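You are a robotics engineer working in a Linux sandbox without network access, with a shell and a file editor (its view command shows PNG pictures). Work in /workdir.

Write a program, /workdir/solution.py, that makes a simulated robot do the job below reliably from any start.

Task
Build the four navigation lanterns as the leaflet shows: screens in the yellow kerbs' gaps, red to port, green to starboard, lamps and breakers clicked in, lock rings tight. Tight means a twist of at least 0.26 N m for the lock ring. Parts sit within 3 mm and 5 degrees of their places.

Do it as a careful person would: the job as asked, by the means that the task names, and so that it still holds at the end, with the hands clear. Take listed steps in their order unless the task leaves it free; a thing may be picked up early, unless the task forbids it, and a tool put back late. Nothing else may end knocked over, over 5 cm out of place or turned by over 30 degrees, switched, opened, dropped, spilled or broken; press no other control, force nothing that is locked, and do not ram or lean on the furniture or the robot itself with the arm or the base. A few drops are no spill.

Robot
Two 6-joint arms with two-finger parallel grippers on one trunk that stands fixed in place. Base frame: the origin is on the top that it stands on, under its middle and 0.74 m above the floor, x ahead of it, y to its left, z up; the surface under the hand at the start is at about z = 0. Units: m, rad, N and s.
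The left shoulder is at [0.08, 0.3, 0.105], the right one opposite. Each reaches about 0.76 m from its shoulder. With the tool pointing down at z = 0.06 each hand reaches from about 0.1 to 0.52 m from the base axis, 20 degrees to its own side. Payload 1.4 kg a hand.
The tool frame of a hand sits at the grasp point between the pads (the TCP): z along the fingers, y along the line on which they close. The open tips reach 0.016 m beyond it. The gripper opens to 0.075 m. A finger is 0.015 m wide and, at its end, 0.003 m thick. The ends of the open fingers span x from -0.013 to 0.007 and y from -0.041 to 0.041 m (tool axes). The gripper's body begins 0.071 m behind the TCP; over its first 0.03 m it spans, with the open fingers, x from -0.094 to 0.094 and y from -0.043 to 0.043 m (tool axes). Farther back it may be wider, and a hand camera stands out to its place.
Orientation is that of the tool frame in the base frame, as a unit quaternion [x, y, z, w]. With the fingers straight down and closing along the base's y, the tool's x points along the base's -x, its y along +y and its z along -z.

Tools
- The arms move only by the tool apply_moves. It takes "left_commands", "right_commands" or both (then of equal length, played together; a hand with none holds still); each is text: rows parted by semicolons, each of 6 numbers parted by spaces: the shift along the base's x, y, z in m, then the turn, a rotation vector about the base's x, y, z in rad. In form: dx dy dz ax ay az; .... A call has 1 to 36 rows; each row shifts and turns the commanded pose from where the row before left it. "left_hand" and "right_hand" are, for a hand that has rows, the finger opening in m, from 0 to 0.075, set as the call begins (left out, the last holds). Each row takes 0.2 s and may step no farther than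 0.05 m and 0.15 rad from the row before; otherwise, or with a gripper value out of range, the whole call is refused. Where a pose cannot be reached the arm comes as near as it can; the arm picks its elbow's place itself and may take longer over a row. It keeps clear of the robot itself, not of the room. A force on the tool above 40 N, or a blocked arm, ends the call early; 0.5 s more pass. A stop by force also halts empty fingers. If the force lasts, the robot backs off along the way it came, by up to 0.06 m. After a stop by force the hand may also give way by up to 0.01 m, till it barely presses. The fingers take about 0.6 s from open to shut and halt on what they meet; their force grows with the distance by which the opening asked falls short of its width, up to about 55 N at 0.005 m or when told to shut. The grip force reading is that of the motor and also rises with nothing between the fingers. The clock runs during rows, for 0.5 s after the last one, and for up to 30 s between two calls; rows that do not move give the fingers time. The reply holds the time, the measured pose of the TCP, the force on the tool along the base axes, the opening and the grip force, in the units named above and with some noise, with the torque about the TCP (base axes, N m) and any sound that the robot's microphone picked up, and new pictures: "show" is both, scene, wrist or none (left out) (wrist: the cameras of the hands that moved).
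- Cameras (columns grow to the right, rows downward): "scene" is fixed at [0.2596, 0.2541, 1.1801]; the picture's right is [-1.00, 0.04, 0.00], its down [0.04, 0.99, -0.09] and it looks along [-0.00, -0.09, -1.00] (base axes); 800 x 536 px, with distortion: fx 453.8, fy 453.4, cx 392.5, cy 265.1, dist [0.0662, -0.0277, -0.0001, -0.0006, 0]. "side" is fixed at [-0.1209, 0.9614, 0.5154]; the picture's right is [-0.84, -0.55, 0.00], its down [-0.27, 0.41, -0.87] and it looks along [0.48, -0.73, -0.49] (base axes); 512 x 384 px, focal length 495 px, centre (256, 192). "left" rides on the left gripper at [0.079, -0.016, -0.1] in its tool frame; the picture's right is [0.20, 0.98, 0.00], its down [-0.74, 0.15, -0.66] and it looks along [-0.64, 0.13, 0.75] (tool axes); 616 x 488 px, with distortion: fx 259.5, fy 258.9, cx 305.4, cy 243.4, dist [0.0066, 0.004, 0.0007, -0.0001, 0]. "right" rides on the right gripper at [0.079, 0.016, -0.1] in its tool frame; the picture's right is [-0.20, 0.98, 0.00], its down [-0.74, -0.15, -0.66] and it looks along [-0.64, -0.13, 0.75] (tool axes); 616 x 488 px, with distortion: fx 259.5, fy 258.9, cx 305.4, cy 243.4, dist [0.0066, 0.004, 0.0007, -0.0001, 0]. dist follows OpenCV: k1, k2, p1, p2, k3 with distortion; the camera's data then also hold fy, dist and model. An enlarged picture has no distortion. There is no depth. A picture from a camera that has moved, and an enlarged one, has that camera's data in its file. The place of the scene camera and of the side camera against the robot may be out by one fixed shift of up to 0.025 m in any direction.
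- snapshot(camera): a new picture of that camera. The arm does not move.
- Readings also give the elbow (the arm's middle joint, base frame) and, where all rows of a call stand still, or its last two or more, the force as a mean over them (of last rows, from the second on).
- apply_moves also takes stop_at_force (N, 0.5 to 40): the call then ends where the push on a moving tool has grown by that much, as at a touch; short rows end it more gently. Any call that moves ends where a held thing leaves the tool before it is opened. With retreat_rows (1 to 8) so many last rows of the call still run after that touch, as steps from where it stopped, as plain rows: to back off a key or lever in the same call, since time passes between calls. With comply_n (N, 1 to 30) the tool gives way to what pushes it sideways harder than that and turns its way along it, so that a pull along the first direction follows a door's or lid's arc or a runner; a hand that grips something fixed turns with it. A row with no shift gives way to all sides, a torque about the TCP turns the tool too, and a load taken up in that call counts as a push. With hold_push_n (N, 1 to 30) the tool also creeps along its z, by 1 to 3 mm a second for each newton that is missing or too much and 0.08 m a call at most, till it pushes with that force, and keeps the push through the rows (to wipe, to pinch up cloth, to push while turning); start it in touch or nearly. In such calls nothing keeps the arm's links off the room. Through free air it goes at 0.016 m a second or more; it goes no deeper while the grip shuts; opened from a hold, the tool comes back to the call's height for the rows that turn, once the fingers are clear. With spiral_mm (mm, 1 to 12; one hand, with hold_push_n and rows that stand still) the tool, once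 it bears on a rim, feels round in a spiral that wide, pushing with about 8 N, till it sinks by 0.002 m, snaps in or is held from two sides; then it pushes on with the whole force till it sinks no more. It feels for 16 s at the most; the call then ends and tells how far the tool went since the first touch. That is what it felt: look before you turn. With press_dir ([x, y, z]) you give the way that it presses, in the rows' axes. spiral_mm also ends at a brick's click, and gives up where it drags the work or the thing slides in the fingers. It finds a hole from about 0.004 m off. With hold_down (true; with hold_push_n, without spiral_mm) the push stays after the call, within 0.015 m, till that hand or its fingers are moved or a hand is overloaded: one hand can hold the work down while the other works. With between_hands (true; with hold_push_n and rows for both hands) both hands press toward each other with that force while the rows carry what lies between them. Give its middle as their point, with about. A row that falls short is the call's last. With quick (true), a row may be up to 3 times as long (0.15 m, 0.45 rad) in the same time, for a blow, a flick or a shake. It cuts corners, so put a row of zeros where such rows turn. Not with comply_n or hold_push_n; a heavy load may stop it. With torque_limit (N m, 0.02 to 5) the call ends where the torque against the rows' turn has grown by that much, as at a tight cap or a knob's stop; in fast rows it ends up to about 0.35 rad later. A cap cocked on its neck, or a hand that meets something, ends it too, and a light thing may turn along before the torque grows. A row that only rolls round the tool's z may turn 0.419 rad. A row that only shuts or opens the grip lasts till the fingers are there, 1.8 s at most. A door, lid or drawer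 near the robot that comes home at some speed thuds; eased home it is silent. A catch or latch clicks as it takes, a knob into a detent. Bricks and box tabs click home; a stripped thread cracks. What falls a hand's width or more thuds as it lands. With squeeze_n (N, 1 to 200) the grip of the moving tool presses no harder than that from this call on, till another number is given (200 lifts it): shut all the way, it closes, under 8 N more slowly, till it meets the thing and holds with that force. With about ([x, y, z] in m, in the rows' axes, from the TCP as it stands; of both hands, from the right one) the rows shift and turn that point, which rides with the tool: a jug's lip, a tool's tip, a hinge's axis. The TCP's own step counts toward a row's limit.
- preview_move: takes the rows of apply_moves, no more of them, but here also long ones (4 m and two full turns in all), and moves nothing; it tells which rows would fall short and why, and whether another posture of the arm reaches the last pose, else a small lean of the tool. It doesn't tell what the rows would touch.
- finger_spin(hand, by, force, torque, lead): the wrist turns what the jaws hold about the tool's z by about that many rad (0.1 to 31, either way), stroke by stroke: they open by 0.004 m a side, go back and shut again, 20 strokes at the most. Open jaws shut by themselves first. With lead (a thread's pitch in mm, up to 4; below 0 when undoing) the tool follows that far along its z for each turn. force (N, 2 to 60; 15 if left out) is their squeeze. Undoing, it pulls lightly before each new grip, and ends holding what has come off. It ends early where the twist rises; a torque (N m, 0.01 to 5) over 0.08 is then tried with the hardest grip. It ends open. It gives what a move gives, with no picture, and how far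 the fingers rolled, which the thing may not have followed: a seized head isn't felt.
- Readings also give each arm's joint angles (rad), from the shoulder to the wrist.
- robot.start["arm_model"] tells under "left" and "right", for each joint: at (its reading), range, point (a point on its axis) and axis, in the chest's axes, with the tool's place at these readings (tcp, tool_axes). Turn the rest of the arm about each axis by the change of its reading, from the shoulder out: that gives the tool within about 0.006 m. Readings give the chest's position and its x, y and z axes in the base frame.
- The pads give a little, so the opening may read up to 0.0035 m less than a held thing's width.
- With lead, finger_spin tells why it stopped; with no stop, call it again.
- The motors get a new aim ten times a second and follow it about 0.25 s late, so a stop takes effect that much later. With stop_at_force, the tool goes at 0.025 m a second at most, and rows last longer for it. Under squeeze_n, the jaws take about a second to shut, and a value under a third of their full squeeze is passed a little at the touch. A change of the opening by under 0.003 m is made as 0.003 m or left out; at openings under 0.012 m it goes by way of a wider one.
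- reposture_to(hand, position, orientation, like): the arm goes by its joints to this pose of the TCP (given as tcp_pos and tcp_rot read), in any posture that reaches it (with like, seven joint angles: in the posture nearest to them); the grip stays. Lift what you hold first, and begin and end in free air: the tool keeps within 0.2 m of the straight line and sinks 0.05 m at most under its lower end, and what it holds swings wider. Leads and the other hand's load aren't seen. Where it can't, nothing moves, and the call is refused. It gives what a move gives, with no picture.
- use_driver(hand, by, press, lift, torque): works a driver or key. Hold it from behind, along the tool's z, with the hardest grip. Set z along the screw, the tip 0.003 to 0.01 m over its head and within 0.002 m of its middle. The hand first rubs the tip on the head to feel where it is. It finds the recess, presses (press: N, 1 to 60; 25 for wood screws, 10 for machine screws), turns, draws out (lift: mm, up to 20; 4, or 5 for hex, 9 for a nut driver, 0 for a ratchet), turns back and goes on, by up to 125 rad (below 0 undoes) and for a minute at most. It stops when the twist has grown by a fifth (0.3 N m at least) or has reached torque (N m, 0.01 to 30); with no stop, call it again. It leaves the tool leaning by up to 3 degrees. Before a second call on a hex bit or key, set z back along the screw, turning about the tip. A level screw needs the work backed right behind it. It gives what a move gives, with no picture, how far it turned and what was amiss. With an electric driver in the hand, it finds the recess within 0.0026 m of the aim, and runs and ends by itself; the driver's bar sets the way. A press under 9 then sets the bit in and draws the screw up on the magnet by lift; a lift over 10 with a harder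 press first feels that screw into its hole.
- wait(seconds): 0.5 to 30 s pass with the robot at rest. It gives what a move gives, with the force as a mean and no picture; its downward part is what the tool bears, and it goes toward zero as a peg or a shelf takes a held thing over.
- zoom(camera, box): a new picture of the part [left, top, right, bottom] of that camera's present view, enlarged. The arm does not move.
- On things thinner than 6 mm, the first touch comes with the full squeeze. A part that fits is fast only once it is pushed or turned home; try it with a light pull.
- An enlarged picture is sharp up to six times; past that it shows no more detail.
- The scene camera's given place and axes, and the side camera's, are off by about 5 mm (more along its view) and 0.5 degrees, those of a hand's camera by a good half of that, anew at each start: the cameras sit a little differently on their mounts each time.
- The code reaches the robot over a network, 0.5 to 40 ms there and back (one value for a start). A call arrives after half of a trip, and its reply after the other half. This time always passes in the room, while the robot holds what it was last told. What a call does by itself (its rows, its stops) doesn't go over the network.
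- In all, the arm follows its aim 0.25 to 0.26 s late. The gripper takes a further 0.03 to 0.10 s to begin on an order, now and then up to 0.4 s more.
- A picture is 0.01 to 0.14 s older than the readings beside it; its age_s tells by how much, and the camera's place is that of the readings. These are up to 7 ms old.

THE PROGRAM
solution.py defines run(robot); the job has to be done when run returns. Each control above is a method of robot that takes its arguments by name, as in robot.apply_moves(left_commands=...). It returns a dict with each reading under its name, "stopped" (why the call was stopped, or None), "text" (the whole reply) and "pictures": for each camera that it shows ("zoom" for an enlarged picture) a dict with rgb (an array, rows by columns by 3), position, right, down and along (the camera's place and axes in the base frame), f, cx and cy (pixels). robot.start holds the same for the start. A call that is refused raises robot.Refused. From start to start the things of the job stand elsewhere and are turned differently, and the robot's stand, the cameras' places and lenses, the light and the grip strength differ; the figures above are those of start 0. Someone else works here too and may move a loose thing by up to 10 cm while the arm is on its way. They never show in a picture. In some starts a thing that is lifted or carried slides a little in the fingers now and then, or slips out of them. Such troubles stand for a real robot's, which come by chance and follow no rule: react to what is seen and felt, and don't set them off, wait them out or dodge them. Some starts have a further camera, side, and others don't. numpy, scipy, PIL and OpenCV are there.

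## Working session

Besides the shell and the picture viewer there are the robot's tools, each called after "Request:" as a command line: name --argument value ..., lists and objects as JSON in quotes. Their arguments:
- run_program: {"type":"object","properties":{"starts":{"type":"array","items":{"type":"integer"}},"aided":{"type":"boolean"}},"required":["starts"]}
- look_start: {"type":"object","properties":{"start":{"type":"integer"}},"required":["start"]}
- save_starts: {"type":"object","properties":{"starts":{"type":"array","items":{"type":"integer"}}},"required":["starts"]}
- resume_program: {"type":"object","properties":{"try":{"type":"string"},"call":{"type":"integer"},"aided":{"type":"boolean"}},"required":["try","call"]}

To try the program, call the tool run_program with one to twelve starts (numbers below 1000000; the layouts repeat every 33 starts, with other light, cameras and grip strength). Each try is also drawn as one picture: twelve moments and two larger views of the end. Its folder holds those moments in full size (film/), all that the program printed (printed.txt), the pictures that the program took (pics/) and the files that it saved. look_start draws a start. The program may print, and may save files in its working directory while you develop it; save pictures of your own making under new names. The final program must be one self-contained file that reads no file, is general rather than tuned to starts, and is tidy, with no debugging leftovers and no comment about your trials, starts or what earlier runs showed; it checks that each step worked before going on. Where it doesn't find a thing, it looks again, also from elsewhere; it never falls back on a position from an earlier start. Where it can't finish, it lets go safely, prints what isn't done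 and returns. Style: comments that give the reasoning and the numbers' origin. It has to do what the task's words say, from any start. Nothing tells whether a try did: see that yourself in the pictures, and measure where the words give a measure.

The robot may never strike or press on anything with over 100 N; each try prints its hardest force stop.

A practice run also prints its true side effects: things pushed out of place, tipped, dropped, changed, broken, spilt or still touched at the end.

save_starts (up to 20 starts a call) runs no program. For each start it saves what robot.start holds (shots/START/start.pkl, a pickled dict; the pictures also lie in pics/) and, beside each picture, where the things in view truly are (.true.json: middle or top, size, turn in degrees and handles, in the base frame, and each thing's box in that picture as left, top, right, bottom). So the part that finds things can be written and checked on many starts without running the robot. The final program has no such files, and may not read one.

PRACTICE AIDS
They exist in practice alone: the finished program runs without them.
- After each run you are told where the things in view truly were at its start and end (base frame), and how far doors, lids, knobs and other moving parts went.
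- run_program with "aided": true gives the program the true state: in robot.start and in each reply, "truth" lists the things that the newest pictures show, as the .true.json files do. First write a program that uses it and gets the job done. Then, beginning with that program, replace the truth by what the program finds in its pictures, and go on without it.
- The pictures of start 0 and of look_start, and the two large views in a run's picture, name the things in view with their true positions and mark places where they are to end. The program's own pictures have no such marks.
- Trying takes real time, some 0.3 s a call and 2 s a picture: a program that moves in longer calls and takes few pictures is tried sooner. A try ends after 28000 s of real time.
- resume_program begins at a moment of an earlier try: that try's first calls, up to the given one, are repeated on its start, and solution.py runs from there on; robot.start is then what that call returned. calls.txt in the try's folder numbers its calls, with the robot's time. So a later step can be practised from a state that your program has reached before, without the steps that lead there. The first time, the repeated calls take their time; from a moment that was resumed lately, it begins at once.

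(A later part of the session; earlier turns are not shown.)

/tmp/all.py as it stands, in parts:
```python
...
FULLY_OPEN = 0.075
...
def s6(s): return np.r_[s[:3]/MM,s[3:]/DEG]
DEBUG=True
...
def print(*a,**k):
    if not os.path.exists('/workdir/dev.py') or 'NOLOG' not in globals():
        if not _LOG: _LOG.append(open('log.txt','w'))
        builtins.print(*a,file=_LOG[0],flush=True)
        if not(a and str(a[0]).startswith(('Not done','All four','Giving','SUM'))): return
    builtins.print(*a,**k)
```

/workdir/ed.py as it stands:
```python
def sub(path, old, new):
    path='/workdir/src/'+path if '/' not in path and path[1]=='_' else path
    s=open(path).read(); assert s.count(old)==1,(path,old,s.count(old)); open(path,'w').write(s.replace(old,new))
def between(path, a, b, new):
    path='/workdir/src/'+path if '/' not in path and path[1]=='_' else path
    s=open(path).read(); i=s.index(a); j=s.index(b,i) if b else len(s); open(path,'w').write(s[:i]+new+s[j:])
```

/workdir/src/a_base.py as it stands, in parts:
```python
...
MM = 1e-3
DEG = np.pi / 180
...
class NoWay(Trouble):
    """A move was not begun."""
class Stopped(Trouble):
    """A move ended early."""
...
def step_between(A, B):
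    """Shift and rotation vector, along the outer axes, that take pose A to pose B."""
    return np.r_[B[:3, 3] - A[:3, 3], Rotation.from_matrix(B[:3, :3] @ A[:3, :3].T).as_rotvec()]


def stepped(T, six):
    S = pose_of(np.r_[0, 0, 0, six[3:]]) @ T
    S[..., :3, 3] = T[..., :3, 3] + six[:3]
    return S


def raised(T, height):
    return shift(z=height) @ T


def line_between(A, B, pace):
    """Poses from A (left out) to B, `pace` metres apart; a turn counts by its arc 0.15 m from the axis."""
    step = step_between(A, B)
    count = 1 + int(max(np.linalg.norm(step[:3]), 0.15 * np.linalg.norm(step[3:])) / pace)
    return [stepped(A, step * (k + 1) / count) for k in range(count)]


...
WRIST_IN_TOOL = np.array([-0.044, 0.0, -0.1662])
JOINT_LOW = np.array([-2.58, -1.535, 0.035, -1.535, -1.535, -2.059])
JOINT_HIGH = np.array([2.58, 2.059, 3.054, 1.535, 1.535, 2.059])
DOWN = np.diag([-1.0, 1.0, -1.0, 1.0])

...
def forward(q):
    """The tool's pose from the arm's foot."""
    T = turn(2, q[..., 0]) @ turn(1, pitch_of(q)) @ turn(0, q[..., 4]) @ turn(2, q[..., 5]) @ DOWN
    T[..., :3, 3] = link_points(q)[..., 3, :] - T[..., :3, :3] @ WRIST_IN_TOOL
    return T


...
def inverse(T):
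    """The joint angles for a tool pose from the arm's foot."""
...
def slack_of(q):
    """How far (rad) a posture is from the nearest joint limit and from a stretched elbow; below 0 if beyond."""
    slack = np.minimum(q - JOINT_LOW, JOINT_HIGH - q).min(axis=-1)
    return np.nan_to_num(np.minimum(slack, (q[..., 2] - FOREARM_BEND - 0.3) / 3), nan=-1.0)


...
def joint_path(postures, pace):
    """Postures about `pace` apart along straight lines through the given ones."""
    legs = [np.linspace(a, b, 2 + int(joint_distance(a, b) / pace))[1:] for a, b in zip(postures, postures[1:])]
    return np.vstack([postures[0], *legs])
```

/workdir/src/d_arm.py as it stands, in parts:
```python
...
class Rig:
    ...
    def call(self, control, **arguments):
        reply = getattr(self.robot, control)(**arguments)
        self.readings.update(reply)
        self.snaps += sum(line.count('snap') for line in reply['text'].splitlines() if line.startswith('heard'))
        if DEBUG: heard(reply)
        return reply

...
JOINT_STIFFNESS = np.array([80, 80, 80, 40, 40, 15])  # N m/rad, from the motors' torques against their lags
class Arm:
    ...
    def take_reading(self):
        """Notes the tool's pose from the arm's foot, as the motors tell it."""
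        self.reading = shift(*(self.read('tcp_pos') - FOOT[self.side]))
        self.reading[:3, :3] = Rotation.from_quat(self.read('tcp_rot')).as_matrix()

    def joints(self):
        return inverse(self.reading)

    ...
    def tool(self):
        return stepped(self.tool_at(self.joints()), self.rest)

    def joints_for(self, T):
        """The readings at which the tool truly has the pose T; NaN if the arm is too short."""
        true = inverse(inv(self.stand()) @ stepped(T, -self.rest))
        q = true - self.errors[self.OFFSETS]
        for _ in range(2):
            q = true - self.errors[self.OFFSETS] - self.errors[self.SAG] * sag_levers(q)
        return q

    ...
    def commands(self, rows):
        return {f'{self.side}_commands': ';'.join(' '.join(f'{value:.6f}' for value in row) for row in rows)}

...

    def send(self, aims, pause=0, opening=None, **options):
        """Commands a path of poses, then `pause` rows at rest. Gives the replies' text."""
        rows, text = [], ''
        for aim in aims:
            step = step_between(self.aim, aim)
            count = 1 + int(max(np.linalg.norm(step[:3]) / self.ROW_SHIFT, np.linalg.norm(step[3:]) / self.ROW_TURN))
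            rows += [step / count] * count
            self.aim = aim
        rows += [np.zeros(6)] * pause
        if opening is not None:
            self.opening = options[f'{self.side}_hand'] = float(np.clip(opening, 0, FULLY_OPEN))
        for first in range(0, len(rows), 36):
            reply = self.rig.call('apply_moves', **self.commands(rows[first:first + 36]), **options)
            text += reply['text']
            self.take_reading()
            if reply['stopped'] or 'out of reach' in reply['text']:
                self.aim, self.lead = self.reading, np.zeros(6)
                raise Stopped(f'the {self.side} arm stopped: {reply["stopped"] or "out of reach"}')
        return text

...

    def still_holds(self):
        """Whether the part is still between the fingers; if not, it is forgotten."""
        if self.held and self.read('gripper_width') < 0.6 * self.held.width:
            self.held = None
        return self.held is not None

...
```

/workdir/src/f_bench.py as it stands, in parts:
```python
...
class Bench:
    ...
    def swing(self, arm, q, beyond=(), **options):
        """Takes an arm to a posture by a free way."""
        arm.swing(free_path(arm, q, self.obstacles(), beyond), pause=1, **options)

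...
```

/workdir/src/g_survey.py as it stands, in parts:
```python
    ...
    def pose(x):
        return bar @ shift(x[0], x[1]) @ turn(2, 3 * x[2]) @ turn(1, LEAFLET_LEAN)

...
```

```bash
cd /workdir && cat src/h_hands.py src/i_job.py
```

```text
# ------------------------------------------------------------------------------------------------------ handling

LOOK_RISE = 0.035  # from this far over its grip, the hand's camera sees a part clear of the fingers


def fit_resting(views, shape, expected, doubt, turns=(0,), hidden=None, height_doubt=1.5 * MM):
    """Finds a resting part within `doubt` of where it is expected, trying some turns about the vertical."""
    middle = shift(*carry(expected, shape.middle))
    tries = [middle @ turn(2, angle) @ inv(middle) @ expected for angle in turns]
    found = [(*best_shift(views[0], shape, T, doubt, hidden), T) for T in tries]
    _, pixels, T = max(found, key=lambda one: one[0])
    T = slid(views[0], T, pixels, middle[:3, 3])
    return fit_pose(views, shape, T, shift(*carry(T, shape.middle)),
                    [5 * MM, 5 * MM, height_doubt, 0.3 * DEG, 0.3 * DEG, 10 * DEG], np.array([2.5, 1.5, 1, 0.6, 0.5]) * MM,
                    hidden)


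def nearest_alike(kind, pose, like):
    """Of the poses in which a part looks as it does at `pose`, the one turned least from `like`."""
    if kind.round:
        return pose @ turn(2, heading_of(pose[:3, :3].T @ like[:3, 0]))
    return max(pose @ kind.symmetries, key=lambda T: np.trace(T[:3, :3].T @ like[:3, :3]))


def padded(shape, pose, factor):
    """A shape's outline points, spread out round its middle."""
    return carry(pose, shape.middle + (shape.hull - shape.middle) * factor)


class Hands:
    """Picks parts up and puts them down. A part that is held is not among the bench's."""

    def __init__(self, arms, bench):
        self.arms, self.bench = arms, bench

    def travel(self, arm, T, rise, **options):
        """Takes the tool by a free way to a height over a pose, with the other arm folded away to its own side."""
        if not self.bench.try_swing(arm.other, arm.other.parked):
            raise Trouble(f'the {arm.other.side} arm is in the way')
        arm.rest = np.zeros(6)
        over, at = arm.joints_for(np.array([raised(T, rise), T]))
        try:
            if not slack_of(np.array([over, at])).min() > -1 * DEG:
                raise NoWay(f'the {arm.side} arm does not reach that far')
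            self.bench.swing(arm, over, [np.clip(at, JOINT_LOW, JOINT_HIGH)], **options)
        except Trouble:
            arm.shunned.append(T)
            raise

    def route(self, part, goal):
        """The transfers that bring a part to a place, setting it down on the way where it has to be."""
        kind, obstacles = part.kind, self.bench.obstacles(part)
        start, grips = Place(part.pose, LOOK_RISE), kind.grips
        if start.rate(kind, grips, self.arms, obstacles).costs.min() > 3:
            costs = start.rate(kind, kind.odd_grips, self.arms, obstacles).costs
            grips = np.r_[grips, kind.odd_grips[np.unique(costs.argsort(axis=1)[:, :15])]].view(np.recarray)
        route, relays = [Transfer(*(place.rate(kind, grips, self.arms, obstacles) for place in (start, goal)))], []
        if not np.isfinite(start.costs.min() + goal.costs.min()):
            return route
        upright, lying = ([rest for rest in kind.rests if low < rest[2, 2] <= high] for low, high in ((0.9, 1), (-0.9, 0.9)))
        spots = self.bench.free_spots(part, self.arms[0])
        # A part that stands is the easier to take again, and stays where it is put.
        for batch, rests in ((spots, upright), (spots[:8], lying), (spots[8:], lying)):
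            if cost_of(route) < (2 if rests is upright else 4) * Transfer.EFFORT * len(route):
                break
            for spot, rest in itertools.product(batch, rests):
                spins = SPINS[:1] if kind.round and rests is upright else SPINS[::2]
                relays += [Place(spot @ spin @ rest, LOOK_RISE).rate(kind, grips, self.arms, obstacles) for spin in spins]
            route = cheapest_route(start, goal, relays)
        return route

    def locate(self, arm, part):
        """Corrects a resting part's pose by a close picture."""
        view = arm.look(padded(part.shape, part.pose, 1.3))
        arm.cover_hand(view)
        for other in self.bench.parts:
            ranges = [np.linalg.norm(one.middle() - view.pose[:3, 3]) for one in (other, part)]
            if 0.04 < ranges[0] < ranges[1] - 0.015:
                view.cover(carry(other.pose, other.shape.hull))
        spins = (0,) if part.kind.round and abs(part.pose[2, 2]) > 0.9 else np.array([0, -12, 12]) * DEG
        fit = fit_resting([view], part.shape, part.pose, 12 * MM, spins, lambda P: self.bench.hides(P, part))
        if DEBUG: note('locate', view, part.shape, fit, part.pose)
        if fit.support < 0.42 or fit.count < 25:
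            self.bench.forget(part)
            raise Trouble(f'the {part} is not where it was')
        part.pose = nearest_alike(part.kind, fit.pose, part.pose)

    def pick(self, part, transfer):
        arm, kind = self.arms[transfer.arm], part.kind
        planned, width = transfer.takes, transfer.grip.width
        grip = inv(part.pose) @ planned
        self.travel(arm, planned, LOOK_RISE, opening=FULLY_OPEN)
        self.locate(arm, part)
        T = part.pose @ grip
        arm.follow(line_between(arm.tool(), raised(T, LOOK_RISE), 0.02), opening=transfer.grip.opening, pause=1)
        self.bench.forget(part)
        arm.shunned.append(T)  # till the grip has worked
        left = arm.descend(T)
        if DEBUG: print('   at grip', s6(step_between(T, arm.tool())))
        if left > 5 * MM:
            raise Trouble(f'the fingers came down on something at the {part}')
        found = arm.set_fingers(0, kind.squeeze)
        if DEBUG: print(f'   gripped {found / MM:.1f} of {width / MM:.1f}', arm.read('finger_force'))
        if not width - 5 * MM < found < width + 3 * MM:
            arm.set_fingers(free_opening(max(width, found)))
            raise Trouble(f'the fingers missed the {part}')
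        pose = inv(arm.tool()) @ part.pose
        pose[1, 3] = inv(grip)[1, 3]  # the fingers centre what they take
        arm.held = Hold(part, pose, found)
        arm.lift(LOOK_RISE)
        arm.shunned.pop()
        return arm

    def measure_hold(self, arm):
        """Corrects the held part's pose in the fingers by a close picture; it may have slid and turned there."""
        hold = arm.held
        if not arm.still_holds():
            raise Trouble(f'the {hold.part} slipped out of the fingers')
        view = arm.look(padded(hold.shape, arm.tool() @ hold.pose, 1.3))
        to_tool, pads, expected = inv(view.tool), view.tool @ shift(*PAD), view.tool @ hold.pose

        def hidden(P):
            return in_fingers(carry(to_tool, P), view.opening, 0.7 * MM)

        starts = [expected]
        for angle in np.array([0, -12, 12, -25, 25]) * DEG:
            T = pads @ turn(1, angle) @ inv(pads) @ expected
            starts.append(slid(view, T, best_shift(view, hold.shape, T, 8 * MM, hidden)[1], pads[:3, 3], level=False))
        fits = [fit_pose([view], hold.shape, start, pads, [2 * MM, 0.5 * MM, 2 * MM, 1 * DEG, 5 * DEG, 3 * DEG],
                         np.array([3, 2, 1, 0.6, 0.5]) * MM, hidden) for start in starts]
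        fit = max(fits, key=lambda fit: fit.support + 0.06 * (fit is fits[0]))
        if DEBUG: note('hold', view, hold.shape, fit, expected, hidden, frame=pads, more=[round(f.support, 2) for f in fits])
        hold.pose = to_tool @ fit.pose

    def tool_for(self, arm, pose):
        """The tool's pose, close to its present turn, that puts the held part at `pose`."""
        return nearest_alike(arm.held.part.kind, pose, arm.tool() @ arm.held.pose) @ inv(arm.held.pose)

    def release(self, arm, pose, rise):
        """Lets go of a part that has come to rest. The load comes off first, or the soft arm would spring down."""
        part = arm.held.part
        arm.follow([arm.tool()])
        arm.set_fingers(free_opening(arm.held.width))
        arm.held, part.pose, part.score = None, pose, 1.0
        self.bench.parts.append(part)
        arm.lift(rise)

    def set_down(self, arm, planned, pose):
        """Stands the held part on the bench; `planned` is the tool's pose that should do it."""
        self.travel(arm, planned, LOOK_RISE)
        self.measure_hold(arm)
        T = self.tool_for(arm, pose)
        arm.follow(line_between(arm.tool(), raised(T, LOOK_RISE), 0.02))
        left = arm.descend(raised(T, -2 * MM))
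        if DEBUG: print('   set down', s6(step_between(T, arm.tool())))
        if left > 10 * MM:
            raise Trouble(f'something lies where the {arm.held.part} was to go')
        self.release(arm, T @ arm.held.pose, LOOK_RISE)

    def put_aside(self, arm):
        """Sets the held part down wherever the arm best can: at rest if it may be, else just as it is held."""
        hold, kind = arm.held, arm.held.part.kind
        rests = kind.rests + [resting(hold.shape, DOWN @ hold.pose)]
        poses = np.array(self.bench.free_spots(hold.part, arm))[:, None, None] @ SPINS[:, None] @ np.array(rests)
        costs = grip_costs(arm, poses @ inv(hold.pose), free_opening(hold.width), LOOK_RISE, self.bench.obstacles(), False)
        costs += np.r_[[3 - 3 * rest[2, 2] for rest in kind.rests], 9] + 0.1 * np.arange(len(poses))[:, None, None]
        if not np.isfinite(costs.min()):
            raise Trouble(f'there is no room to put the {hold.part} down')
        pose = poses[np.unravel_index(costs.argmin(), costs.shape)]
        self.set_down(arm, pose @ inv(hold.pose), pose)

# ------------------------------------------------------------------------------------------------------- the job

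STATIONS = ('port', 'masthead', 'stern', 'starboard')


class Seat:
    """Where a part belongs. Heights are those of the part's underside over the bench, in mm.

    It comes down from `clear`, can hang up on a rim at `catch`, comes to rest at `rests`, and is pressed or screwed
    on from there to `home`.
    """

    def __init__(self, station, kind, colour, clear, catch, rests, home, x=0.0, heading=0.0):
        self.station, self.kind, self.colour = station, kind, colour
        self.on_bar = shift(x, STATION_Y[station], rests * MM) @ turn(2, heading)
        self.rise, self.catch, self.sink = (clear - rests) * MM, (catch - rests) * MM, (rests - home) * MM
        self.part, self.done = None, False
        self.turned = 0.0  # how far a lock ring has been screwed on

    def __str__(self):
        return f'{STATIONS[self.station]} {self.kind.name}'


def leaflet_steps():
    """The leaflet's five steps, each with its four seats from port to starboard."""
    screens = zip((SCREENS[k] for k in (0, 1, 2, 0)), ('black', 'blue', 'grey', 'black'))
    return [[Seat(k, LAMPS, 'white', 50, 41.2, 28, 26) for k in range(4)],
            [Seat(k, *screen, 75, 41.2, 35.8, 35.8, heading=KERBS[k, 0] + np.pi) for k, screen in enumerate(screens)],
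            [Seat(k, LENSES, colour, 79, 71.8, 35.8, 35.8) for k, colour in enumerate(('red', 'clear', 'clear', 'green'))],
            [Seat(k, RINGS, 'black', 93, 75, 33, 29) for k in range(4)],
            [Seat(k, BREAKERS, colour, 40, 29.9, 23, 22, x=HOLDER_X)
             for k, colour in enumerate(('purple', 'red', 'orange', 'purple'))]]


class Job:
    # Where a part is aimed at each try, from its seat: along the hand's camera's line of sight, where a picture
    # tells least, and across it (mm); and its turn (degrees).
    AIMS = [(0, 0, 0), (0, 0, 0), (1.1, 0, 0), (-1.1, 0, 0), (0, 0.9, 3), (0, -0.9, -3), (2.2, 0, -3), (-2.2, 0, 3),
            (1.2, 1.2, 0), (-1.2, -1.2, 0), (1.2, -1.2, 0), (-1.2, 1.2, 0)]
    THREAD_PITCH = 2 * MM
    # A free-running ring reads up to 0.18 N m from the joints' friction, so this reading means 0.37 N m or more.
    TIGHT = 0.55

    def __init__(self, robot):
        self.rig, self.bench = Rig(robot), Bench()
        self.arms = left, right = [Arm(self.rig, side) for side in FOOT]
        left.other, right.other = right, left
        self.hands, self.survey = Hands(self.arms, self.bench), Survey(self.rig, self.bench, self.arms)
        self.steps = leaflet_steps()
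        self.seats = [seat for step in self.steps for seat in step]

    def prepare(self):
        for arm in self.arms:
            arm.swing([np.r_[arm.joints()[0], FOLDED], arm.parked], pause=1)  # back and up, over everything
        self.survey.find_bar()
        for arm in self.arms:  # as far aside as the room allows, now that it is known
            any(self.bench.has_room(arm, q) and self.bench.try_swing(arm, q) for q in map(arm.turned_out, (1.0, 0.8, 0.6)))
        if self.survey.find_bar() < 0.6:
            raise Trouble('the scene camera does not show the bar')
        for arm in self.arms:
            self.bench.try_swing(arm.other, arm.other.parked)
            self.bench.calibrate(arm)
        self.survey.search(len(self.seats))

    def build(self):
        for number, step in enumerate(self.steps):
            for _, seat in itertools.product(range(6), step):
                # Nothing goes on a lantern that lacks an earlier part; the breakers stand apart.
                ready = seat.kind is BREAKERS or number == 0 or self.steps[number - 1][seat.station].done
                if ready and not seat.done:
                    self.attempt(seat)

    def attempt(self, seat):
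        if DEBUG: print(f'== {seat} t={self.rig.readings["clock"]:.0f}')
        try:
            if seat.part is None:
                self.bring(seat)
            if seat.kind is RINGS:
                self.screw(seat)
            elif seat.sink:
                self.click(seat)
            seat.done = True
        except Trouble as trouble:
            print(f'{seat}: {trouble}')
            self.clear_hands()
            if self.survey.sure_parts() < len(self.seats):
                self.survey.search(len(self.seats))

    def clear_hands(self):
        """Lifts the hands off the work and sets down what they hold."""
        for arm, first in itertools.product(self.arms, (True, False, False, False)):
            try:
                if not arm.still_holds() and arm.opening == 0:
                    arm.follow([arm.tool()])
                    arm.set_fingers(free_opening(arm.read('gripper_width')))
                if first and arm.tool()[2, 3] < 0.1:
                    arm.lift(min(0.1 - arm.tool()[2, 3], 0.06))
                if arm.still_holds():
                    self.hands.put_aside(arm)
            except Trouble as trouble:
                print(trouble)

    def bring(self, seat):
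        """Fetches the handiest part of the right sort, by way of other grips if need be, and puts it in its seat."""
        goal = Place(self.bench.bar @ seat.on_bar, seat.rise, on_bar=True)
        for _ in range(5):
            self.survey.check()
            routes = {part: self.hands.route(part, goal) for part in self.bench.loose(seat.kind, seat.colour)}
            if not routes:
                raise Trouble('the part is not to be seen')
            part = min(routes, key=lambda part: cost_of(routes[part]) + 20 * (part.score < Survey.SURE))
            if not np.isfinite(cost_of(routes[part])):
                raise Trouble('no arm can bring the part there')
            transfer = routes[part][0]
            if DEBUG: route_note(part, routes[part])
            arm = self.hands.pick(part, transfer)
            if transfer.end is goal:
                return self.insert(arm, transfer.puts, seat)
            self.hands.set_down(arm, transfer.puts, transfer.end.pose)
        raise Trouble('the part does not come within reach')

    def insert(self, arm, planned, seat):
        """Lowers the held part into its seat. Where it hangs up, it is lifted, measured and aimed anew."""
        pose, part = self.bench.bar @ seat.on_bar, arm.held.part
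        self.hands.travel(arm, planned, seat.rise)
        seat.snaps = self.rig.snaps
        for along, across, spin in self.AIMS:
            self.hands.measure_hold(arm)
            T = self.hands.tool_for(arm, pose @ turn(2, spin * DEG))
            stands = T @ arm.held.pose
            T = shift(*turn(2, heading_of(T[:3, 0]))[:3, :2] @ [along * MM, across * MM]) @ T
            arm.settle(raised(T, seat.rise), 1 * MM, tries=1)
            self.bench.sight_bar(arm)
            arm.settle(raised(T, seat.rise), 0.4 * MM)
            if DEBUG: print('   over', s6(step_between(raised(T, seat.rise), arm.tool())))
            if self.goes_in(arm, T, seat):
                self.hands.release(arm, stands, seat.rise + 6 * MM)
                seat.arm, seat.tool = arm, T
                return self.inspect(arm, part, seat)
            arm.lift(seat.rise - arm.height_over(T))
        raise Trouble('the part does not go in')

    @staticmethod
    def goes_in(arm, T, seat):
        """Lowers the tool to T and 3 mm beyond. The arm is so soft that it pushes with 6 N at most on the way."""
        height = seat.rise
        for goal, allowed in ((seat.catch - 8 * MM, seat.catch - 3.5 * MM), (-3 * MM, min(0.6 * seat.catch, 4 * MM))):
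            if goal > 0 or goal == -3 * MM:
                arm.follow(line_between(raised(T, height), raised(T, goal), 4 * MM), pause=1)
                if DEBUG: print('   down', round(goal / MM, 1), s6(step_between(T, arm.tool())), arm.read('ft_force'))
                if arm.height_over(T) > allowed:
                    return False
                height = goal
        return True

    def measure_seated(self, arm, part):
        """Where a part on the bar truly stands, against the bar in the same view."""
        self.bench.sight_bar(arm)
        view = arm.look(padded(part.shape, part.pose, 1.3))
        arm.cover_hand(view)
        hidden = lambda P: self.bench.hides(P, part)
        fits = [fit_pose([view], part.shape, raised(part.pose, height), shift(*part.middle()),
                         [1.5 * MM, 1.5 * MM, 4 * MM, 2 * DEG, 2 * DEG, 6 * DEG], np.array([3, 2, 1, 0.6, 0.5]) * MM,
                         hidden, expected=part.pose) for height in (0, 5 * MM)]
        fit = max(fits, key=lambda fit: fit.support + 0.05 * (fit is fits[0]))
        if DEBUG: note('seated', view, part.shape, fit, part.pose, hidden, more=[round(f.support, 2) for f in fits])
        return fit

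    def inspect(self, arm, part, seat):
        part.built = True
        fit = self.measure_seated(arm, part)
        seat.part = part

    def click(self, seat):
        """Presses a lamp or a breaker home with the shut fingers' tips, harder and harder until it snaps."""
        arm, part, T = seat.arm, seat.part, seat.tool.copy()
        T[:3, 3] = 0
        ends = carry(T, [(FINGER_FRONT, 0, FINGER[0, 0]), (FINGER[0, 1], 0, FINGER[0, 0])])
        touching = ends[ends[:, 2].argmin()] if np.ptp(ends[:, 2]) > MM else ends.mean(axis=0)
        T[:3, 3] = carry(self.bench.bar @ seat.on_bar, [0, 0, part.shape.height]) - touching
        if not 5 * MM < arm.height_over(T) < 0.04 or np.linalg.norm(arm.tool()[:2, 3] - T[:2, 3]) > 0.02:
            self.hands.travel(arm, T, 0.02)
            self.bench.sight_bar(arm)
        arm.set_fingers(4 * MM, 200)
        arm.settle(raised(T, 8 * MM), 0.8 * MM, tries=3)
        arm.follow([raised(T, 5 * MM), raised(T, 2 * MM), T])
        force = 0
        for harder in range(12, 37, 4):  # they snap at 16 to 19 N; the robot stops by itself at 40 N
            if self.rig.snaps == seat.snaps:
                arm.press(T, np.linspace(force, harder, 5)[1:])
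                force = harder
                if DEBUG: print('   press', force, s6(step_between(T, arm.tool())), arm.read('ft_force'))
        arm.press(T, np.linspace(force, 0, 5)[1:])
        arm.lift(0.02)
        if self.rig.snaps == seat.snaps:
            raise Trouble('the part does not click in')
        part.pose = raised(self.bench.bar @ seat.on_bar, -seat.sink)

    def best_stroke(self, seat):
        """The arm, the grip and the first and last heading of the longest clockwise stroke round a ring."""
        grips, obstacles = RINGS.grips.pose[:5], self.bench.obstacles(seat.part)
        tools, options = (self.bench.bar @ seat.on_bar @ SPINS)[None] @ grips[:, None], []
        for arm in self.arms:
            low, high = (grip_costs(arm, tools, 0.07, rise, obstacles, True) for rise in (5 * MM, seat.rise))
            for half in (4, 3, 2, 1):  # in steps of 15 degrees
                costs = np.max([high] + [np.roll(low, k, axis=1) for k in range(-half, half + 1)], axis=0) + 16 / half
                grip, middle = np.unravel_index(costs.argmin(), costs.shape)
                options.append((costs.min() + 2 * (arm is not seat.arm), arm, grips[grip],
                                (middle + half) * 15 * DEG, (middle - half) * 15 * DEG))
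        cost, *stroke = min(options, key=lambda option: option[0])
        if DEBUG: print('   stroke', round(cost, 1), stroke[0].side, round(180 - lean_of(stroke[1]) / DEG), np.array(stroke[2:]) / DEG)
        if not np.isfinite(cost):
            raise Trouble('no arm can turn the ring')
        return stroke

    def screw(self, seat):
        """Screws a lock ring down, stroke by stroke, until the twist shows it tight."""
        arm, grip, first, last = self.best_stroke(seat)

        def tool_at(heading, lower=0.0):
            sunk = min(seat.turned / (2 * np.pi) * self.THREAD_PITCH, seat.sink)
            return raised(self.bench.bar @ seat.on_bar, -sunk - lower) @ turn(2, heading) @ grip

        def turn_to(start, end, lower):
            arm.follow([tool_at(a, lower) for a in np.linspace(start, end, 2 + int(abs(end - start) / 0.125))[1:]])

        heading = (first + last) / 2
        self.hands.travel(arm, tool_at(heading), seat.rise, opening=0.07)
        self.bench.sight_bar(arm)
        arm.follow([raised(tool_at(heading), seat.rise)])
        if arm.descend(tool_at(heading)) > 5 * MM:
            raise Trouble('the fingers came down on something')
        twist, stiff, squeeze, limit = 0.0, 0.0, 24, seat.turned + 7 * np.pi  # it takes two turns
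        while twist < self.TIGHT and seat.turned < limit:
            turn_to(heading, first, 0)
            heading, slipped = first, 0.0
            found = arm.set_fingers(0, squeeze)
            if abs(found - RINGS.grips.width[0]) > 4 * MM:
                raise Trouble('the fingers missed the ring')
            while twist < self.TIGHT and heading > last + 1e-3 and slipped < 20 * DEG:
                # The twist rises within 10 degrees, and fingers that slip much farther would walk off the ring.
                step = min(20 * DEG if stiff < 0.25 else 4 * DEG, heading - last)
                turn_to(heading, heading - step, 2 * MM)
                heading, seat.turned, twist = heading - step, seat.turned + step, arm.read('moment')[2]
                slipped, stiff = slipped + step * (twist > 0.25), max(twist, stiff - 0.03)
                if DEBUG: print(f'   turn {seat.turned / DEG:.0f} {twist:.2f}', s6(step_between(tool_at(heading), arm.tool())), arm.read('ft_force'), found)
            squeeze += 8 * (slipped >= 20 * DEG)
            arm.follow([arm.tool()])
            arm.set_fingers(0.07)
        turn_to(heading, (first + last) / 2, 0)
        arm.lift(seat.rise)
        if twist < self.TIGHT:
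            raise Trouble('the ring does not take the thread')
        seat.part.pose = raised(self.bench.bar @ seat.on_bar, -seat.sink)
        self.measure_seated(arm, seat.part)

    def leave(self):
        self.clear_hands()
        for arm in self.arms:
            self.bench.try_swing(arm, arm.parked)


def run(robot):
    job = Job(robot)
    if DEBUG: JOB.append(job)
    try:
        job.prepare()
        job.build()
    except (Trouble, robot.Refused) as trouble:
        print(f'Giving up: {trouble}')
    if job.bench.bar is not None:
        job.leave()
    undone = [str(seat) for seat in job.seats if not seat.done]
    print(f'Not done: {", ".join(undone)}.' if undone else 'All four lanterns are built.')
```

```bash
cd /workdir && cat x0.py build.py ed.py dev.py t21.py t22.py
```

```text
import pickle, time, os
np.set_printoptions(precision=1,suppress=True,linewidth=190,floatmode='fixed')
def s6(s): return np.r_[s[:3]/MM,s[3:]/DEG]
DEBUG=True
SHOWN=[0];JOB=[];CALLS=[0]
def note(tag,view,shape,fit,expected,hidden=None,keep=True,frame=None,more=''):
    SHOWN[0]+=1
    m=shift(*shape.middle) if hasattr(shape,'middle') else inv(expected)@view.tool
    if frame is None: d=step_between(expected@m,fit.pose@m)
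    else: d=six_of(inv(frame)@fit.pose@inv(expected)@frame)
    print('  ',tag,f'#{SHOWN[0]} c{CALLS[0]}',round(fit.support,2),fit.count,s6(d),more)
    if keep:
        im=(255*(view.rgb[:,:,::-1]/255.)**.7).astype(np.uint8)
        for p in outline_in(view,shape,fit.pose,hidden)[1]: cv2.circle(im,tuple(np.round(p).astype(int)),1,(0,255,0),-1)
        cv2.imwrite(f'fit{SHOWN[0]:03d}_{tag}.jpg',im)
    if tag in('hold','seated','locate'):
        pickle.dump(dict(pose=view.pose,tool=view.tool,opening=view.opening,focal=view.focal,centre=view.centre,dist=view.dist,fit=fit.pose,expected=expected,call=CALLS[0],
            shape=[k for k,v in globals().items() if v is shape][0],jpg=cv2.imencode('.jpg',view.rgb,[cv2.IMWRITE_JPEG_QUALITY,95])[1]),open(f'fit{SHOWN[0]:03d}.pkl','wb'))
def heard(reply):
    CALLS[0]+=1
    for l in reply['text'].split('\n'):
        if l.startswith(('heard','stopped')) or 'reach' in l: print(f'   !! c{CALLS[0]}',l[:200])
def route_note(part,R):
    print('  ',part,f'{part.score:.2f}',part.middle()/MM,[('LR'[t.arm],round(180-lean_of(t.takes)/DEG),round(180-lean_of(t.puts)/DEG),round(t.grip.width/MM),float(round(t.grip.doubt,1)),float(round(t.cost,1)),*map(int,t.end.pose[:2,3]/MM)) for t in R])
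def survey_note(S,view,maps):
    SHOWN[0]+=1;P=S.bench.loose()
    print('   survey',f'#{SHOWN[0]} c{CALLS[0]}',view.camera,S.sure_parts(),len(S.bench.parts),[f'{p} {p.score:.2f}' for p in P if p.score<.68])
    im=view.rgb[:,:,::-1].copy();im[view.covered>0]//=2
    for p in P:
        for a in outline_in(view,p.shape,p.pose)[1]: cv2.circle(im,tuple(np.round(a).astype(int)),1,(0,255,0),-1)
        cv2.putText(im,f'{p.colour[:3]} {p.kind.name[:4]} {p.score:.2f}',tuple(np.round(view.project(p.middle())).astype(int)-40),0,len(im)/2300,(0,255,255),2)
    k=min(1,1400/im.shape[1]);cv2.imwrite(f'fit{SHOWN[0]:03d}_survey.jpg',cv2.resize(im,None,fx=k,fy=k,interpolation=cv2.INTER_AREA))
def dump(job,name='state.pkl'):
    b=job.bench;S=job.survey
    pickle.dump(dict(bar=b.bar,parts=[(p.kind.name,p.colour,p.pose,p.score,p.built) for p in b.parts],leaflet=S.leaflet,seen=S.seen,wooden=S.wooden,strange=S.strange,correction=S.correction,
        arms=[(a.errors,a.mount,a.given_mount) for a in job.arms]),open(name,'wb'))
import builtins
_LOG=[]
def print(*a,**k):
    if not os.path.exists('/workdir/dev.py') or 'NOLOG' not in globals():
        if not _LOG: _LOG.append(open('log.txt','w'))
        builtins.print(*a,file=_LOG[0],flush=True)
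        if not(a and str(a[0]).startswith(('Not done','All four','Giving','SUM'))): return
    builtins.print(*a,**k)
import glob,sys
src=''.join(open(f).read() for f in sorted(glob.glob('/workdir/src/[a-y]_*.py')))
for f in sys.argv[1:]: src+='\n\n'+open(f).read()
open('/workdir/solution.py','w').write(src)
compile(src,'solution.py','exec')
def sub(path, old, new):
    path='/workdir/src/'+path if '/' not in path and path[1]=='_' else path
    s=open(path).read(); assert s.count(old)==1,(path,old,s.count(old)); open(path,'w').write(s.replace(old,new))
def between(path, a, b, new):
    path='/workdir/src/'+path if '/' not in path and path[1]=='_' else path
    s=open(path).read(); i=s.index(a); j=s.index(b,i) if b else len(s); open(path,'w').write(s[:i]+new+s[j:])

import pickle,glob,json,sys,os,linecache
NOLOG=1
_src=''.join(open(f).read() for f in sorted(glob.glob('/workdir/src/[a-y]_*.py')))+'\n\n'+open('/workdir/x0.py').read()
open('/tmp/all.py','w').write(_src)
exec(compile(_src,'/tmp/all.py','exec'))
from montage import montage
def draw(view,shape,T,hidden=None,im=None,col=(0,255,0),k=2):
    if im is None: im=cv2.resize((255*(view.rgb[:,:,::-1]/255.)**.7).astype(np.uint8),None,fx=k,fy=k,interpolation=cv2.INTER_CUBIC)
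    for a in outline_in(view,shape,T,hidden)[1]: cv2.circle(im,tuple(np.round((a+.5)*k-.5).astype(int)),1,col,-1)
    return im
def show6(T): 
    s=six_of(T);return np.r_[s[:3]*1000,s[3:]/DEG]
from t17 import *
from common import load_true
KINDS={k.name:k for k,_,_ in SORTS}
def state_job(s):
    run=f'/workdir/runs/013_start{s}'
    if 12<=s<=23 and s!=21:
        job,st=setup(run,s);b=job.bench;S=job.survey;S.leaflet=st['leaflet']
        b.parts=[Part(KINDS[k],c,T,sc) for k,c,T,sc,_ in st['parts']]
        solid=lambda m:cv2.morphologyEx(m.view(np.uint8),cv2.MORPH_OPEN,np.ones((3,3))).view(bool)
        b.clutter=[Clutter(b.bar,solid(st['wooden']),.018)];b.unseen=Clutter(b.bar,~st['seen'],.055)
        if s in(14,15):
            for t in load_true(s):
                if not any(np.linalg.norm(p.middle()-t['centre'])<.03 for p in b.parts): b.parts.append(true_part(t))
    else:
        class R: start=pickle.load(open(f'/workdir/shots/{s}/start.pkl','rb'))
        job=Job(R);b=job.bench;S=job.survey;b.bar=pickle.load(open('/workdir/bars.pkl','rb'))[s];b.bar[2,3]=0
        v=View(R.start['pictures']['scene']);S.cover_known(v)
        S.leaflet=find_leaflet(v,colour_maps(v,S.area_in(v,(IN_USE[0],BOARD[1],*IN_USE[2:]))&(v.covered==0))['clear'],b.bar)
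        b.parts=[true_part(t) for t in load_true(s)];g=level_grid(b.bar,*IN_USE,CELL);b.unseen=Clutter(b.bar,np.zeros(g.shape[:2],bool),.055)
        br=[p for p in b.parts if p.kind is BREAKERS]
        if len(br)==2:
            m=(br[0].middle()+br[1].middle())/2;u=unit(br[0].middle()-br[1].middle());d=g-m
            b.clutter=[Clutter(b.bar,(abs(d@u)<.08)&(abs(d@np.cross(UP,u))<.016),.018)]
    b.fixtures=[Prism(b.bar@shift(WALL_X+.5),.5,1.5,0,-1,2),*(Prism(b.bar@shift(y=k*(SIDE_Y+.5)),1.5,.5,0,-1,2) for k in(-1,1)),Prism(S.leaflet@shift(.1),.104,LEAFLET.y+5*MM,0,-.01,LEAFLET.top+.01)]
    for a in job.arms:
        a.reading=a.aim=forward(a.parked);a.may_swing=lambda g:True
        def swing(goals,a=a,opening=None,**k):
            a.reading=a.aim=forward(goals[-1])
            if opening is not None: a.opening=opening
        a.swing=swing
    return job
def true_part(t):
    n=t['name'];c=t['centre'];T=shift(c[0],c[1])@turn(2,t['yaw']*DEG)
    for key,k,col in(('wide',SCREENS[0],'black'),('narrow',SCREENS[1],'blue'),('medium',SCREENS[2],'grey'),('red l',LENSES,'red'),('green',LENSES,'green'),('clear',LENSES,'clear'),('ring',RINGS,'black'),('lamp',LAMPS,'white'),('three',BREAKERS,'purple'),('ten',BREAKERS,'red'),('five',BREAKERS,'orange')):
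        if key in n: return Part(k,col,T@(k.stands+k.rests)[0])
def simulate(s):
    job=state_job(s);b=job.bench;H=job.hands;out=[];t0=time.process_time()
    for seat in job.seats:
        goal=Place(b.bar@seat.on_bar,seat.rise,True);R={p:H.route(p,goal) for p in b.loose(seat.kind,seat.colour)}
        if not R: continue
        p=min(R,key=lambda p:cost_of(R[p]));r=R[p];c=cost_of(r)-6*len(r);tag=''.join('LRlr'[t.arm+2*(t.grip.doubt>0)] for t in r);err=''
        if np.isfinite(c):
            for t in r:
                a=job.arms[t.arm]
                try:
                    T=t.takes;H.travel(a,T,LOOK_RISE,opening=.075);b.forget(p)
                    a.held=Hold(p,inv(T)@p.pose,t.grip.width);H.travel(a,t.puts,t.end.rise)
                except Trouble as e: err+='!'+str(e)[4:30]+('H' if a.held else '')
                b.forget(p);a.held=None;p.pose=t.end.pose;b.parts.append(p);a.opening=.04
        else: err=f'@{(p.middle()*1000).round()} {goal.costs.min():.0f}'
        p.pose=goal.pose;p.built=True
        if seat.kind is RINGS:
            seat.part=p;seat.arm=job.arms[r[-1].arm];dev.DEBUG=False
            try: st=job.best_stroke(seat);tag+=f'/{st[0].side[0]}{(st[2]-st[3])/DEG:.0f}/'
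            except Trouble: err+='!stroke'
        out.append(f'{seat.kind.name.split()[-1][:2]}:{tag}{c:.0f}{err}')
    print(s,f'{time.process_time()-t0:.0f}s',[round(a.parked[0],1) .item() for a in job.arms],*out,flush=True)
if __name__=='__main__':
    for s in map(int,sys.argv[1:]): simulate(s)
import re,sys,glob
run=sys.argv[1]
for d in sorted(glob.glob(f'runs/{run}_start*'),key=lambda d:int(d.split('start')[1])):
    out=[];cur=None
    for l in open(d+'/log.txt'):
        if l.startswith('=='): name=l.split(' t=')[0][3:].split();cur=[name[0][:3]+'.'+name[-1][:2],0,'']
        elif l.startswith('   over'): cur[1]+=1
        elif l.startswith('   seated') and cur[1]: out.append(f'{cur[0]}{cur[1]}');cur[1]=0
        elif 'does not go in' in l: out.append(f'{cur[0]}X')
    print(d.split('start')[1],*[o for o in out if not o.endswith(('a1','c1','e1','i1','r1'))])
```

```bash
cd /workdir && cp -r src src_016 && cat > e1.py <<'EOF'
from ed import *
sub('a_base.py','''JOINT_LOW = np.array([-2.58, -1.535, 0.035, -1.535, -1.535, -2.059])
JOINT_HIGH = np.array([2.58, 2.059, 3.054, 1.535, 1.535, 2.059])
''','''JOINT_LOW = np.array([-2.583, -1.536, 0.035, -1.536, -1.536, -2.059]) + 0.033  # the joints stop short of their ranges
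JOINT_HIGH = np.array([2.583, 2.059, 3.054, 1.536, 1.536, 2.059]) - 0.033
''')
between('d_arm.py','    def send(self','    def still_holds','''    def send(self, postures, pause=0, opening=None, **options):
        """Commands a path of postures, then `pause` rows at rest."""
        postures, rows = np.reshape(postures, (-1, 6)), []
        if np.isnan(postures).any():
            raise NoWay(f'the {self.side} arm does not reach that far')
        for aim in forward(np.clip(postures, JOINT_LOW - 0.015, JOINT_HIGH + 0.015)):
            step = step_between(self.aim, aim)
            count = 1 + int(max(np.linalg.norm(step[:3]) / self.ROW_SHIFT, np.linalg.norm(step[3:]) / self.ROW_TURN))
            rows += [step / count] * count
            self.aim = aim
        rows += [np.zeros(6)] * pause
        if opening is not None:
            self.opening = options[f'{self.side}_hand'] = float(np.clip(opening, 0, FULLY_OPEN))
        for first in range(0, len(rows), 36):
            reply = self.rig.call('apply_moves', **self.commands(rows[first:first + 36]), **options)
            self.take_reading()
            if reply['stopped'] or 'out of reach' in reply['text']:
                self.aim, self.lead = self.reading, np.zeros(6)
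                raise Stopped(f'the {self.side} arm stopped: {reply["stopped"] or "out of reach"}')

    def track_aim(self):
        """Corrects what is taken for the commanded pose by the reading of an arm at rest in free air.

        Rows are steps, and the robot drops what it can't reach of one. Friction accounts for a lag of up to 5 mm and
        0.7 degrees and averages out; the rest shows that the command has gone astray. Gives whether there is any.
        """
        lag, usual = step_between(self.aim, self.reading), np.repeat([5 * MM, 0.7 * DEG], 3)
        astray = lag - np.clip(lag, -usual, usual)
        if DEBUG and astray.any(): print('   lag', self.side, s6(lag))
        self.aim = stepped(self.aim, 0.2 * lag + 0.8 * astray)
        return bool((np.abs(astray) > usual / 2).any())

    def follow(self, poses, **options):
        """One row, or more if it is far, to each pose."""
        self.send(self.joints_for(np.reshape(poses, (-1, 4, 4))) + self.lead, **options)

    def swing(self, goals, **options):
        """Goes straight in the joints' space through some sets of joint angles."""
        self.rest, self.lead = np.zeros(6), np.zeros(6)
        self.send(joint_path([inverse(self.aim), *goals], 0.13)[1:], pause=1, **options)
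        if self.track_aim():
            self.send(goals[-1], pause=1)

    def learn_lag(self, q, share):
        self.lead = np.clip(self.lead + share * (q - self.joints()), -2.5 * DEG, 2.5 * DEG)

    def settle(self, T, tolerance, tries=4, **options):
        """Brings the tool to T in spite of friction and play, by always creeping up to it from the same side.

        That side is above, so the pitch joints lag just as they will on the way down from here.
        """
        q = self.joints_for(T)
        run_up = 2 * (q - self.joints_for(raised(T, -2.5 * MM))) + np.array([0.6, 0, 0, 0, 0.7, 1.0]) * DEG
        if not self.lead.any():  # friction holds a joint back by 0.2 degrees
            self.lead = -0.2 * DEG * np.clip(np.nan_to_num(run_up) / (0.5 * DEG), -1, 1)
        for _ in range(tries):
            self.send([q + self.lead + share * run_up for share in (1, 1, 0.7, 0.45, 0.25, 0.1, 0, 0)], **options)
            miss = step_between(self.tool(), T)
            if np.hypot(*miss[:2]) < tolerance and abs(miss[2]) < 2 * tolerance:
                break
            self.learn_lag(q, 0.8)

    def descend(self, T, rise, **options):
        """Settles over T and goes straight down, once more correcting for the lag. Gives the height that is left."""
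        over, near = raised(T, rise), raised(T, 12 * MM)
        self.follow(line_between(self.tool(), over, 0.02)[:-1], pause=0)
        self.settle(over, 1.5 * MM, tries=3, **options)
        self.follow(line_between(over, near, 8 * MM), pause=1)
        if self.height_over(near) < 4 * MM:  # friction doesn't hold the tool that far back; something else does
            self.learn_lag(self.joints_for(near), 1.0)
        if self.height_over(near) < 8 * MM:
            self.follow(line_between(near, T, 4 * MM), pause=1)
        return self.height_over(T)

    def lift(self, height):
        """Goes straight up, as far as the arm can; the joints' lag changes sides, which costs about 6 mm."""
        top = raised(self.tool(), height + 6 * MM)
        for _ in range(2):
            way = [T for T in line_between(self.tool(), top, 0.01) if slack_of(self.joints_for(T)) > -0.01]
            self.follow(way, pause=1)
            if not way or self.height_over(way[-1]) > -12 * MM or not self.track_aim():
                break

    def height_over(self, T):
        return self.tool()[2, 3] - T[2, 3]

    def press(self, T, forces):
        """Presses straight down from T with one force after another (N): each joint is aimed off by its share."""
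        q = self.joints_for(T)
        levers = np.array([(forward(q + 1e-5 * axis) - forward(q))[2, 3] / 1e-5 for axis in np.eye(6)])
        self.send([q + self.lead - force * levers / JOINT_STIFFNESS for force in forces])

''')
sub('f_bench.py','beyond), pause=1, **options)','beyond), **options)')
sub('i_job.py','arm.parked], pause=1)','arm.parked])')
EOF
python e1.py && (timeout 570 python t21.py 27 5 12 14 15 28 32 > tmp/t21a.txt 2>&1 & timeout 570 python t21.py 0 1 2 3 4 6 7 8 9 10 > tmp/t21b.txt 2>&1; wait; cat tmp/t21a.txt tmp/t21b.txt)
```

```text
27 21s [0.4, -0.4] la:rL9 la:LRR7 la:Linf@[483.0   1.0   9.0] 0 sc:L2 sc:R4 sc:LR3 sc:R5 le:R3 le:R1 le:R2 le:R1 ri:L/l120/1 ri:L/l120/3 ri:L/r120/5 br:R3 br:R3
5 34s [0.4, -0.4] la:RR4 la:LR6 la:Linf@[390.0 -98.0   9.0] 0 sc:L4 sc:R3 sc:R1 sc:LR4 le:R2 le:R1 le:R2 le:R2 ri:R/r120/1 ri:R/r120/3 ri:R/r120/7 br:R3 br:R2
12 64s [0.4, -0.4] la:LL5 la:LRL7 la:LRL7 la:LRL7 sc:L1 sc:L1 sc:L4 sc:LL5 le:L5 le:L1 le:L2 le:R1 ri:L/l120/2 ri:L/l120/3 ri:R/l120/5 ri:L/l120/8 br:L4 br:Linf@[ 633.0 -469.0   22.0] 1 br:R3 br:R2
14 41s [0.4, -0.4] la:LL5 la:LLL5 la:Linf@[672.0 225.0   9.0] 0 la:Linf@[585.0 209.0   9.0] 0 sc:L2 sc:LL2 sc:LL7 sc:L4 le:L4 le:L2 le:L5 le:L1 ri:L/l120/4 ri:L/l120/9 ri:L/l120/inf@[775.0 231.0   7.0] 0 ri:L/l120/inf@[729.0 426.0   7.0] 0 br:L3 br:L2 br:L3 br:L2
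15 60s [0.4, -0.4] la:LR4 la:RLR5 la:RLR7 la:rR24 sc:R1 sc:lR7 sc:R2 sc:LR3 le:R5 le:R3 le:R5 le:Linf@[ 783.0 -228.0   25.0] 1 ri:R/r120/1 ri:R/r120/2 ri:R/r120/5 ri:LR/r120/5 br:R3 br:R2 br:R2
28 18s [0.4, -0.4] la:RR4 la:LRR6 la:LR20 sc:R1 sc:LR2 sc:R4 sc:R2 le:R2 le:R1 le:R2 le:R2 ri:R/r120/3 ri:R/r120/4 ri:R/r120/6 br:R3 br:R2
32 21s [0.4, -0.4] la:LLL6 la:LLL9 la:LLL9 sc:L1 sc:lL8 sc:L1 sc:L3 le:L3 le:L2 le:L1 le:L1 ri:L/l120/1 ri:L/l120/2 ri:L/l120/3 br:L3 br:L3
0 27s [0.4, -0.4] la:LLL5 la:LLL6 la:LRR8 sc:L1 sc:L2 sc:L2 sc:LR5 le:L2 le:R3 le:R3 le:R3 ri:L/l120/1 ri:L/l120/3 ri:L/l120/3 br:R6 br:R3
1 23s [0.4, -0.4] la:LRR6 la:RLR6 la:LRR7 sc:R1 sc:R1 sc:R2 sc:R1 le:R3 le:R1 le:R2 le:R1 ri:L/l120/4 ri:L/r120/7 ri:LR/r120/4 br:R3 br:R2
2 22s [0.4, -0.4] la:LRL8 la:LRL9 la:LLL9 sc:L1 sc:LL5 sc:L2 sc:L3 le:L2 le:L1 le:L3 le:R4 ri:L/l120/1 ri:L/l120/1 ri:LL/l120/8 br:L3 br:L2
3 45s [0.4, -0.4] la:LRL6 la:rLR12 la:lLR14 sc:R1 sc:R1 sc:LR3 sc:R6 le:R3 le:R2 le:R2 le:R1 ri:L/l120/2 ri:R/r120/2 ri:L/r120/7 br:R3 br:R2
4 45s [0.4, -0.4] la:LL4 la:RR5 la:rLR9 sc:L2 sc:L4 sc:LR3 sc:LR3 le:R2 le:R2 le:R3 le:R1 ri:L/l120/2 ri:R/r120/2 ri:R/r120/4 br:R3 br:R2
6 30s [0.4, -0.4] la:LL5 la:LLR7 la:LLR8 sc:L1 sc:L3 sc:L8 sc:R3 le:R3 le:R4 le:R4 le:R1 ri:L/l120/2 ri:L/r120/4 ri:R/r120/3 br:R3 br:R3
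7 48s [0.4, -0.4] la:RLR5 la:RRR6 la:rRR7 sc:R2 sc:LR2 sc:R2 sc:R7 le:R6 le:R2 le:R2 le:R1 ri:R/r120/4 ri:LR/r120/3 ri:LR/r120/4 br:R3 br:R2
8 22s [0.4, -0.4] la:LLL5 la:LLL6 la:lLL11 sc:L2 sc:LL5 sc:L2 sc:L2 le:R6 le:L1 le:R2 le:R1 ri:L/l120/1 ri:L/l120/5 ri:L/l120/5 br:R16 br:R3
9 26s [0.4, -0.4] la:LL5 la:LLL6 la:lLL8 sc:L1 sc:L1 sc:L3 sc:L1 le:L5 le:L3 le:R4 le:R7 ri:L/l120/2 ri:L/l120/2 ri:L/l120/3 br:L8 br:L3
10 30s [0.4, -0.4] la:LR5 la:RR5 la:RLR6 sc:L3 sc:RR2 sc:LR3 sc:R2 le:R2 le:R1 le:R3 le:R3 ri:R/r120/1 ri:R/r120/4 ri:LR/r120/6 br:R3 br:R2
```

```bash
cd /workdir && ls shots/27/pics shots/14/pics && cat montage.py | head -20 && python montage.py tmp/m.jpg 2 1.0 shots/27/pics/000_scene.png shots/5/pics/000_scene.png shots/14/pics/000_scene.png shots/15/pics/000_scene.png
```

```text
shots/14/pics:
000_left.json
000_left.png
000_left.true.json
000_right.json
000_right.png
000_right.true.json
000_scene.json
000_scene.png
000_scene.true.json
000_side.json
000_side.png
000_side.true.json

shots/27/pics:
000_left.json
000_left.png
000_left.true.json
000_right.json
000_right.png
000_right.true.json
000_scene.json
000_scene.png
000_scene.true.json
000_side.json
000_side.png
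000_side.true.json
import sys, numpy as np, cv2
def montage(files, out, cols, scale=1.0, label=True):
    ims=[cv2.imread(f) if isinstance(f,str) else f for f in files]
    h=max(i.shape[0] for i in ims); w=max(i.shape[1] for i in ims)
    rows=(len(ims)+cols-1)//cols
    M=np.zeros((rows*h,cols*w,3),np.uint8)
    for k,i in enumerate(ims):
        i=i.copy()
        if label and isinstance(files[k],str): cv2.putText(i,files[k][-28:],(5,16),0,0.55,(0,255,255),1)
        M[k//cols*h:k//cols*h+i.shape[0],k%cols*w:k%cols*w+i.shape[1]]=i
    if scale!=1: M=cv2.resize(M,None,fx=scale,fy=scale,interpolation=cv2.INTER_AREA if scale<1 else cv2.INTER_CUBIC)
    cv2.imwrite(out,M)
if __name__=='__main__':
    montage(sys.argv[4:],sys.argv[1],int(sys.argv[2]),float(sys.argv[3]))
```

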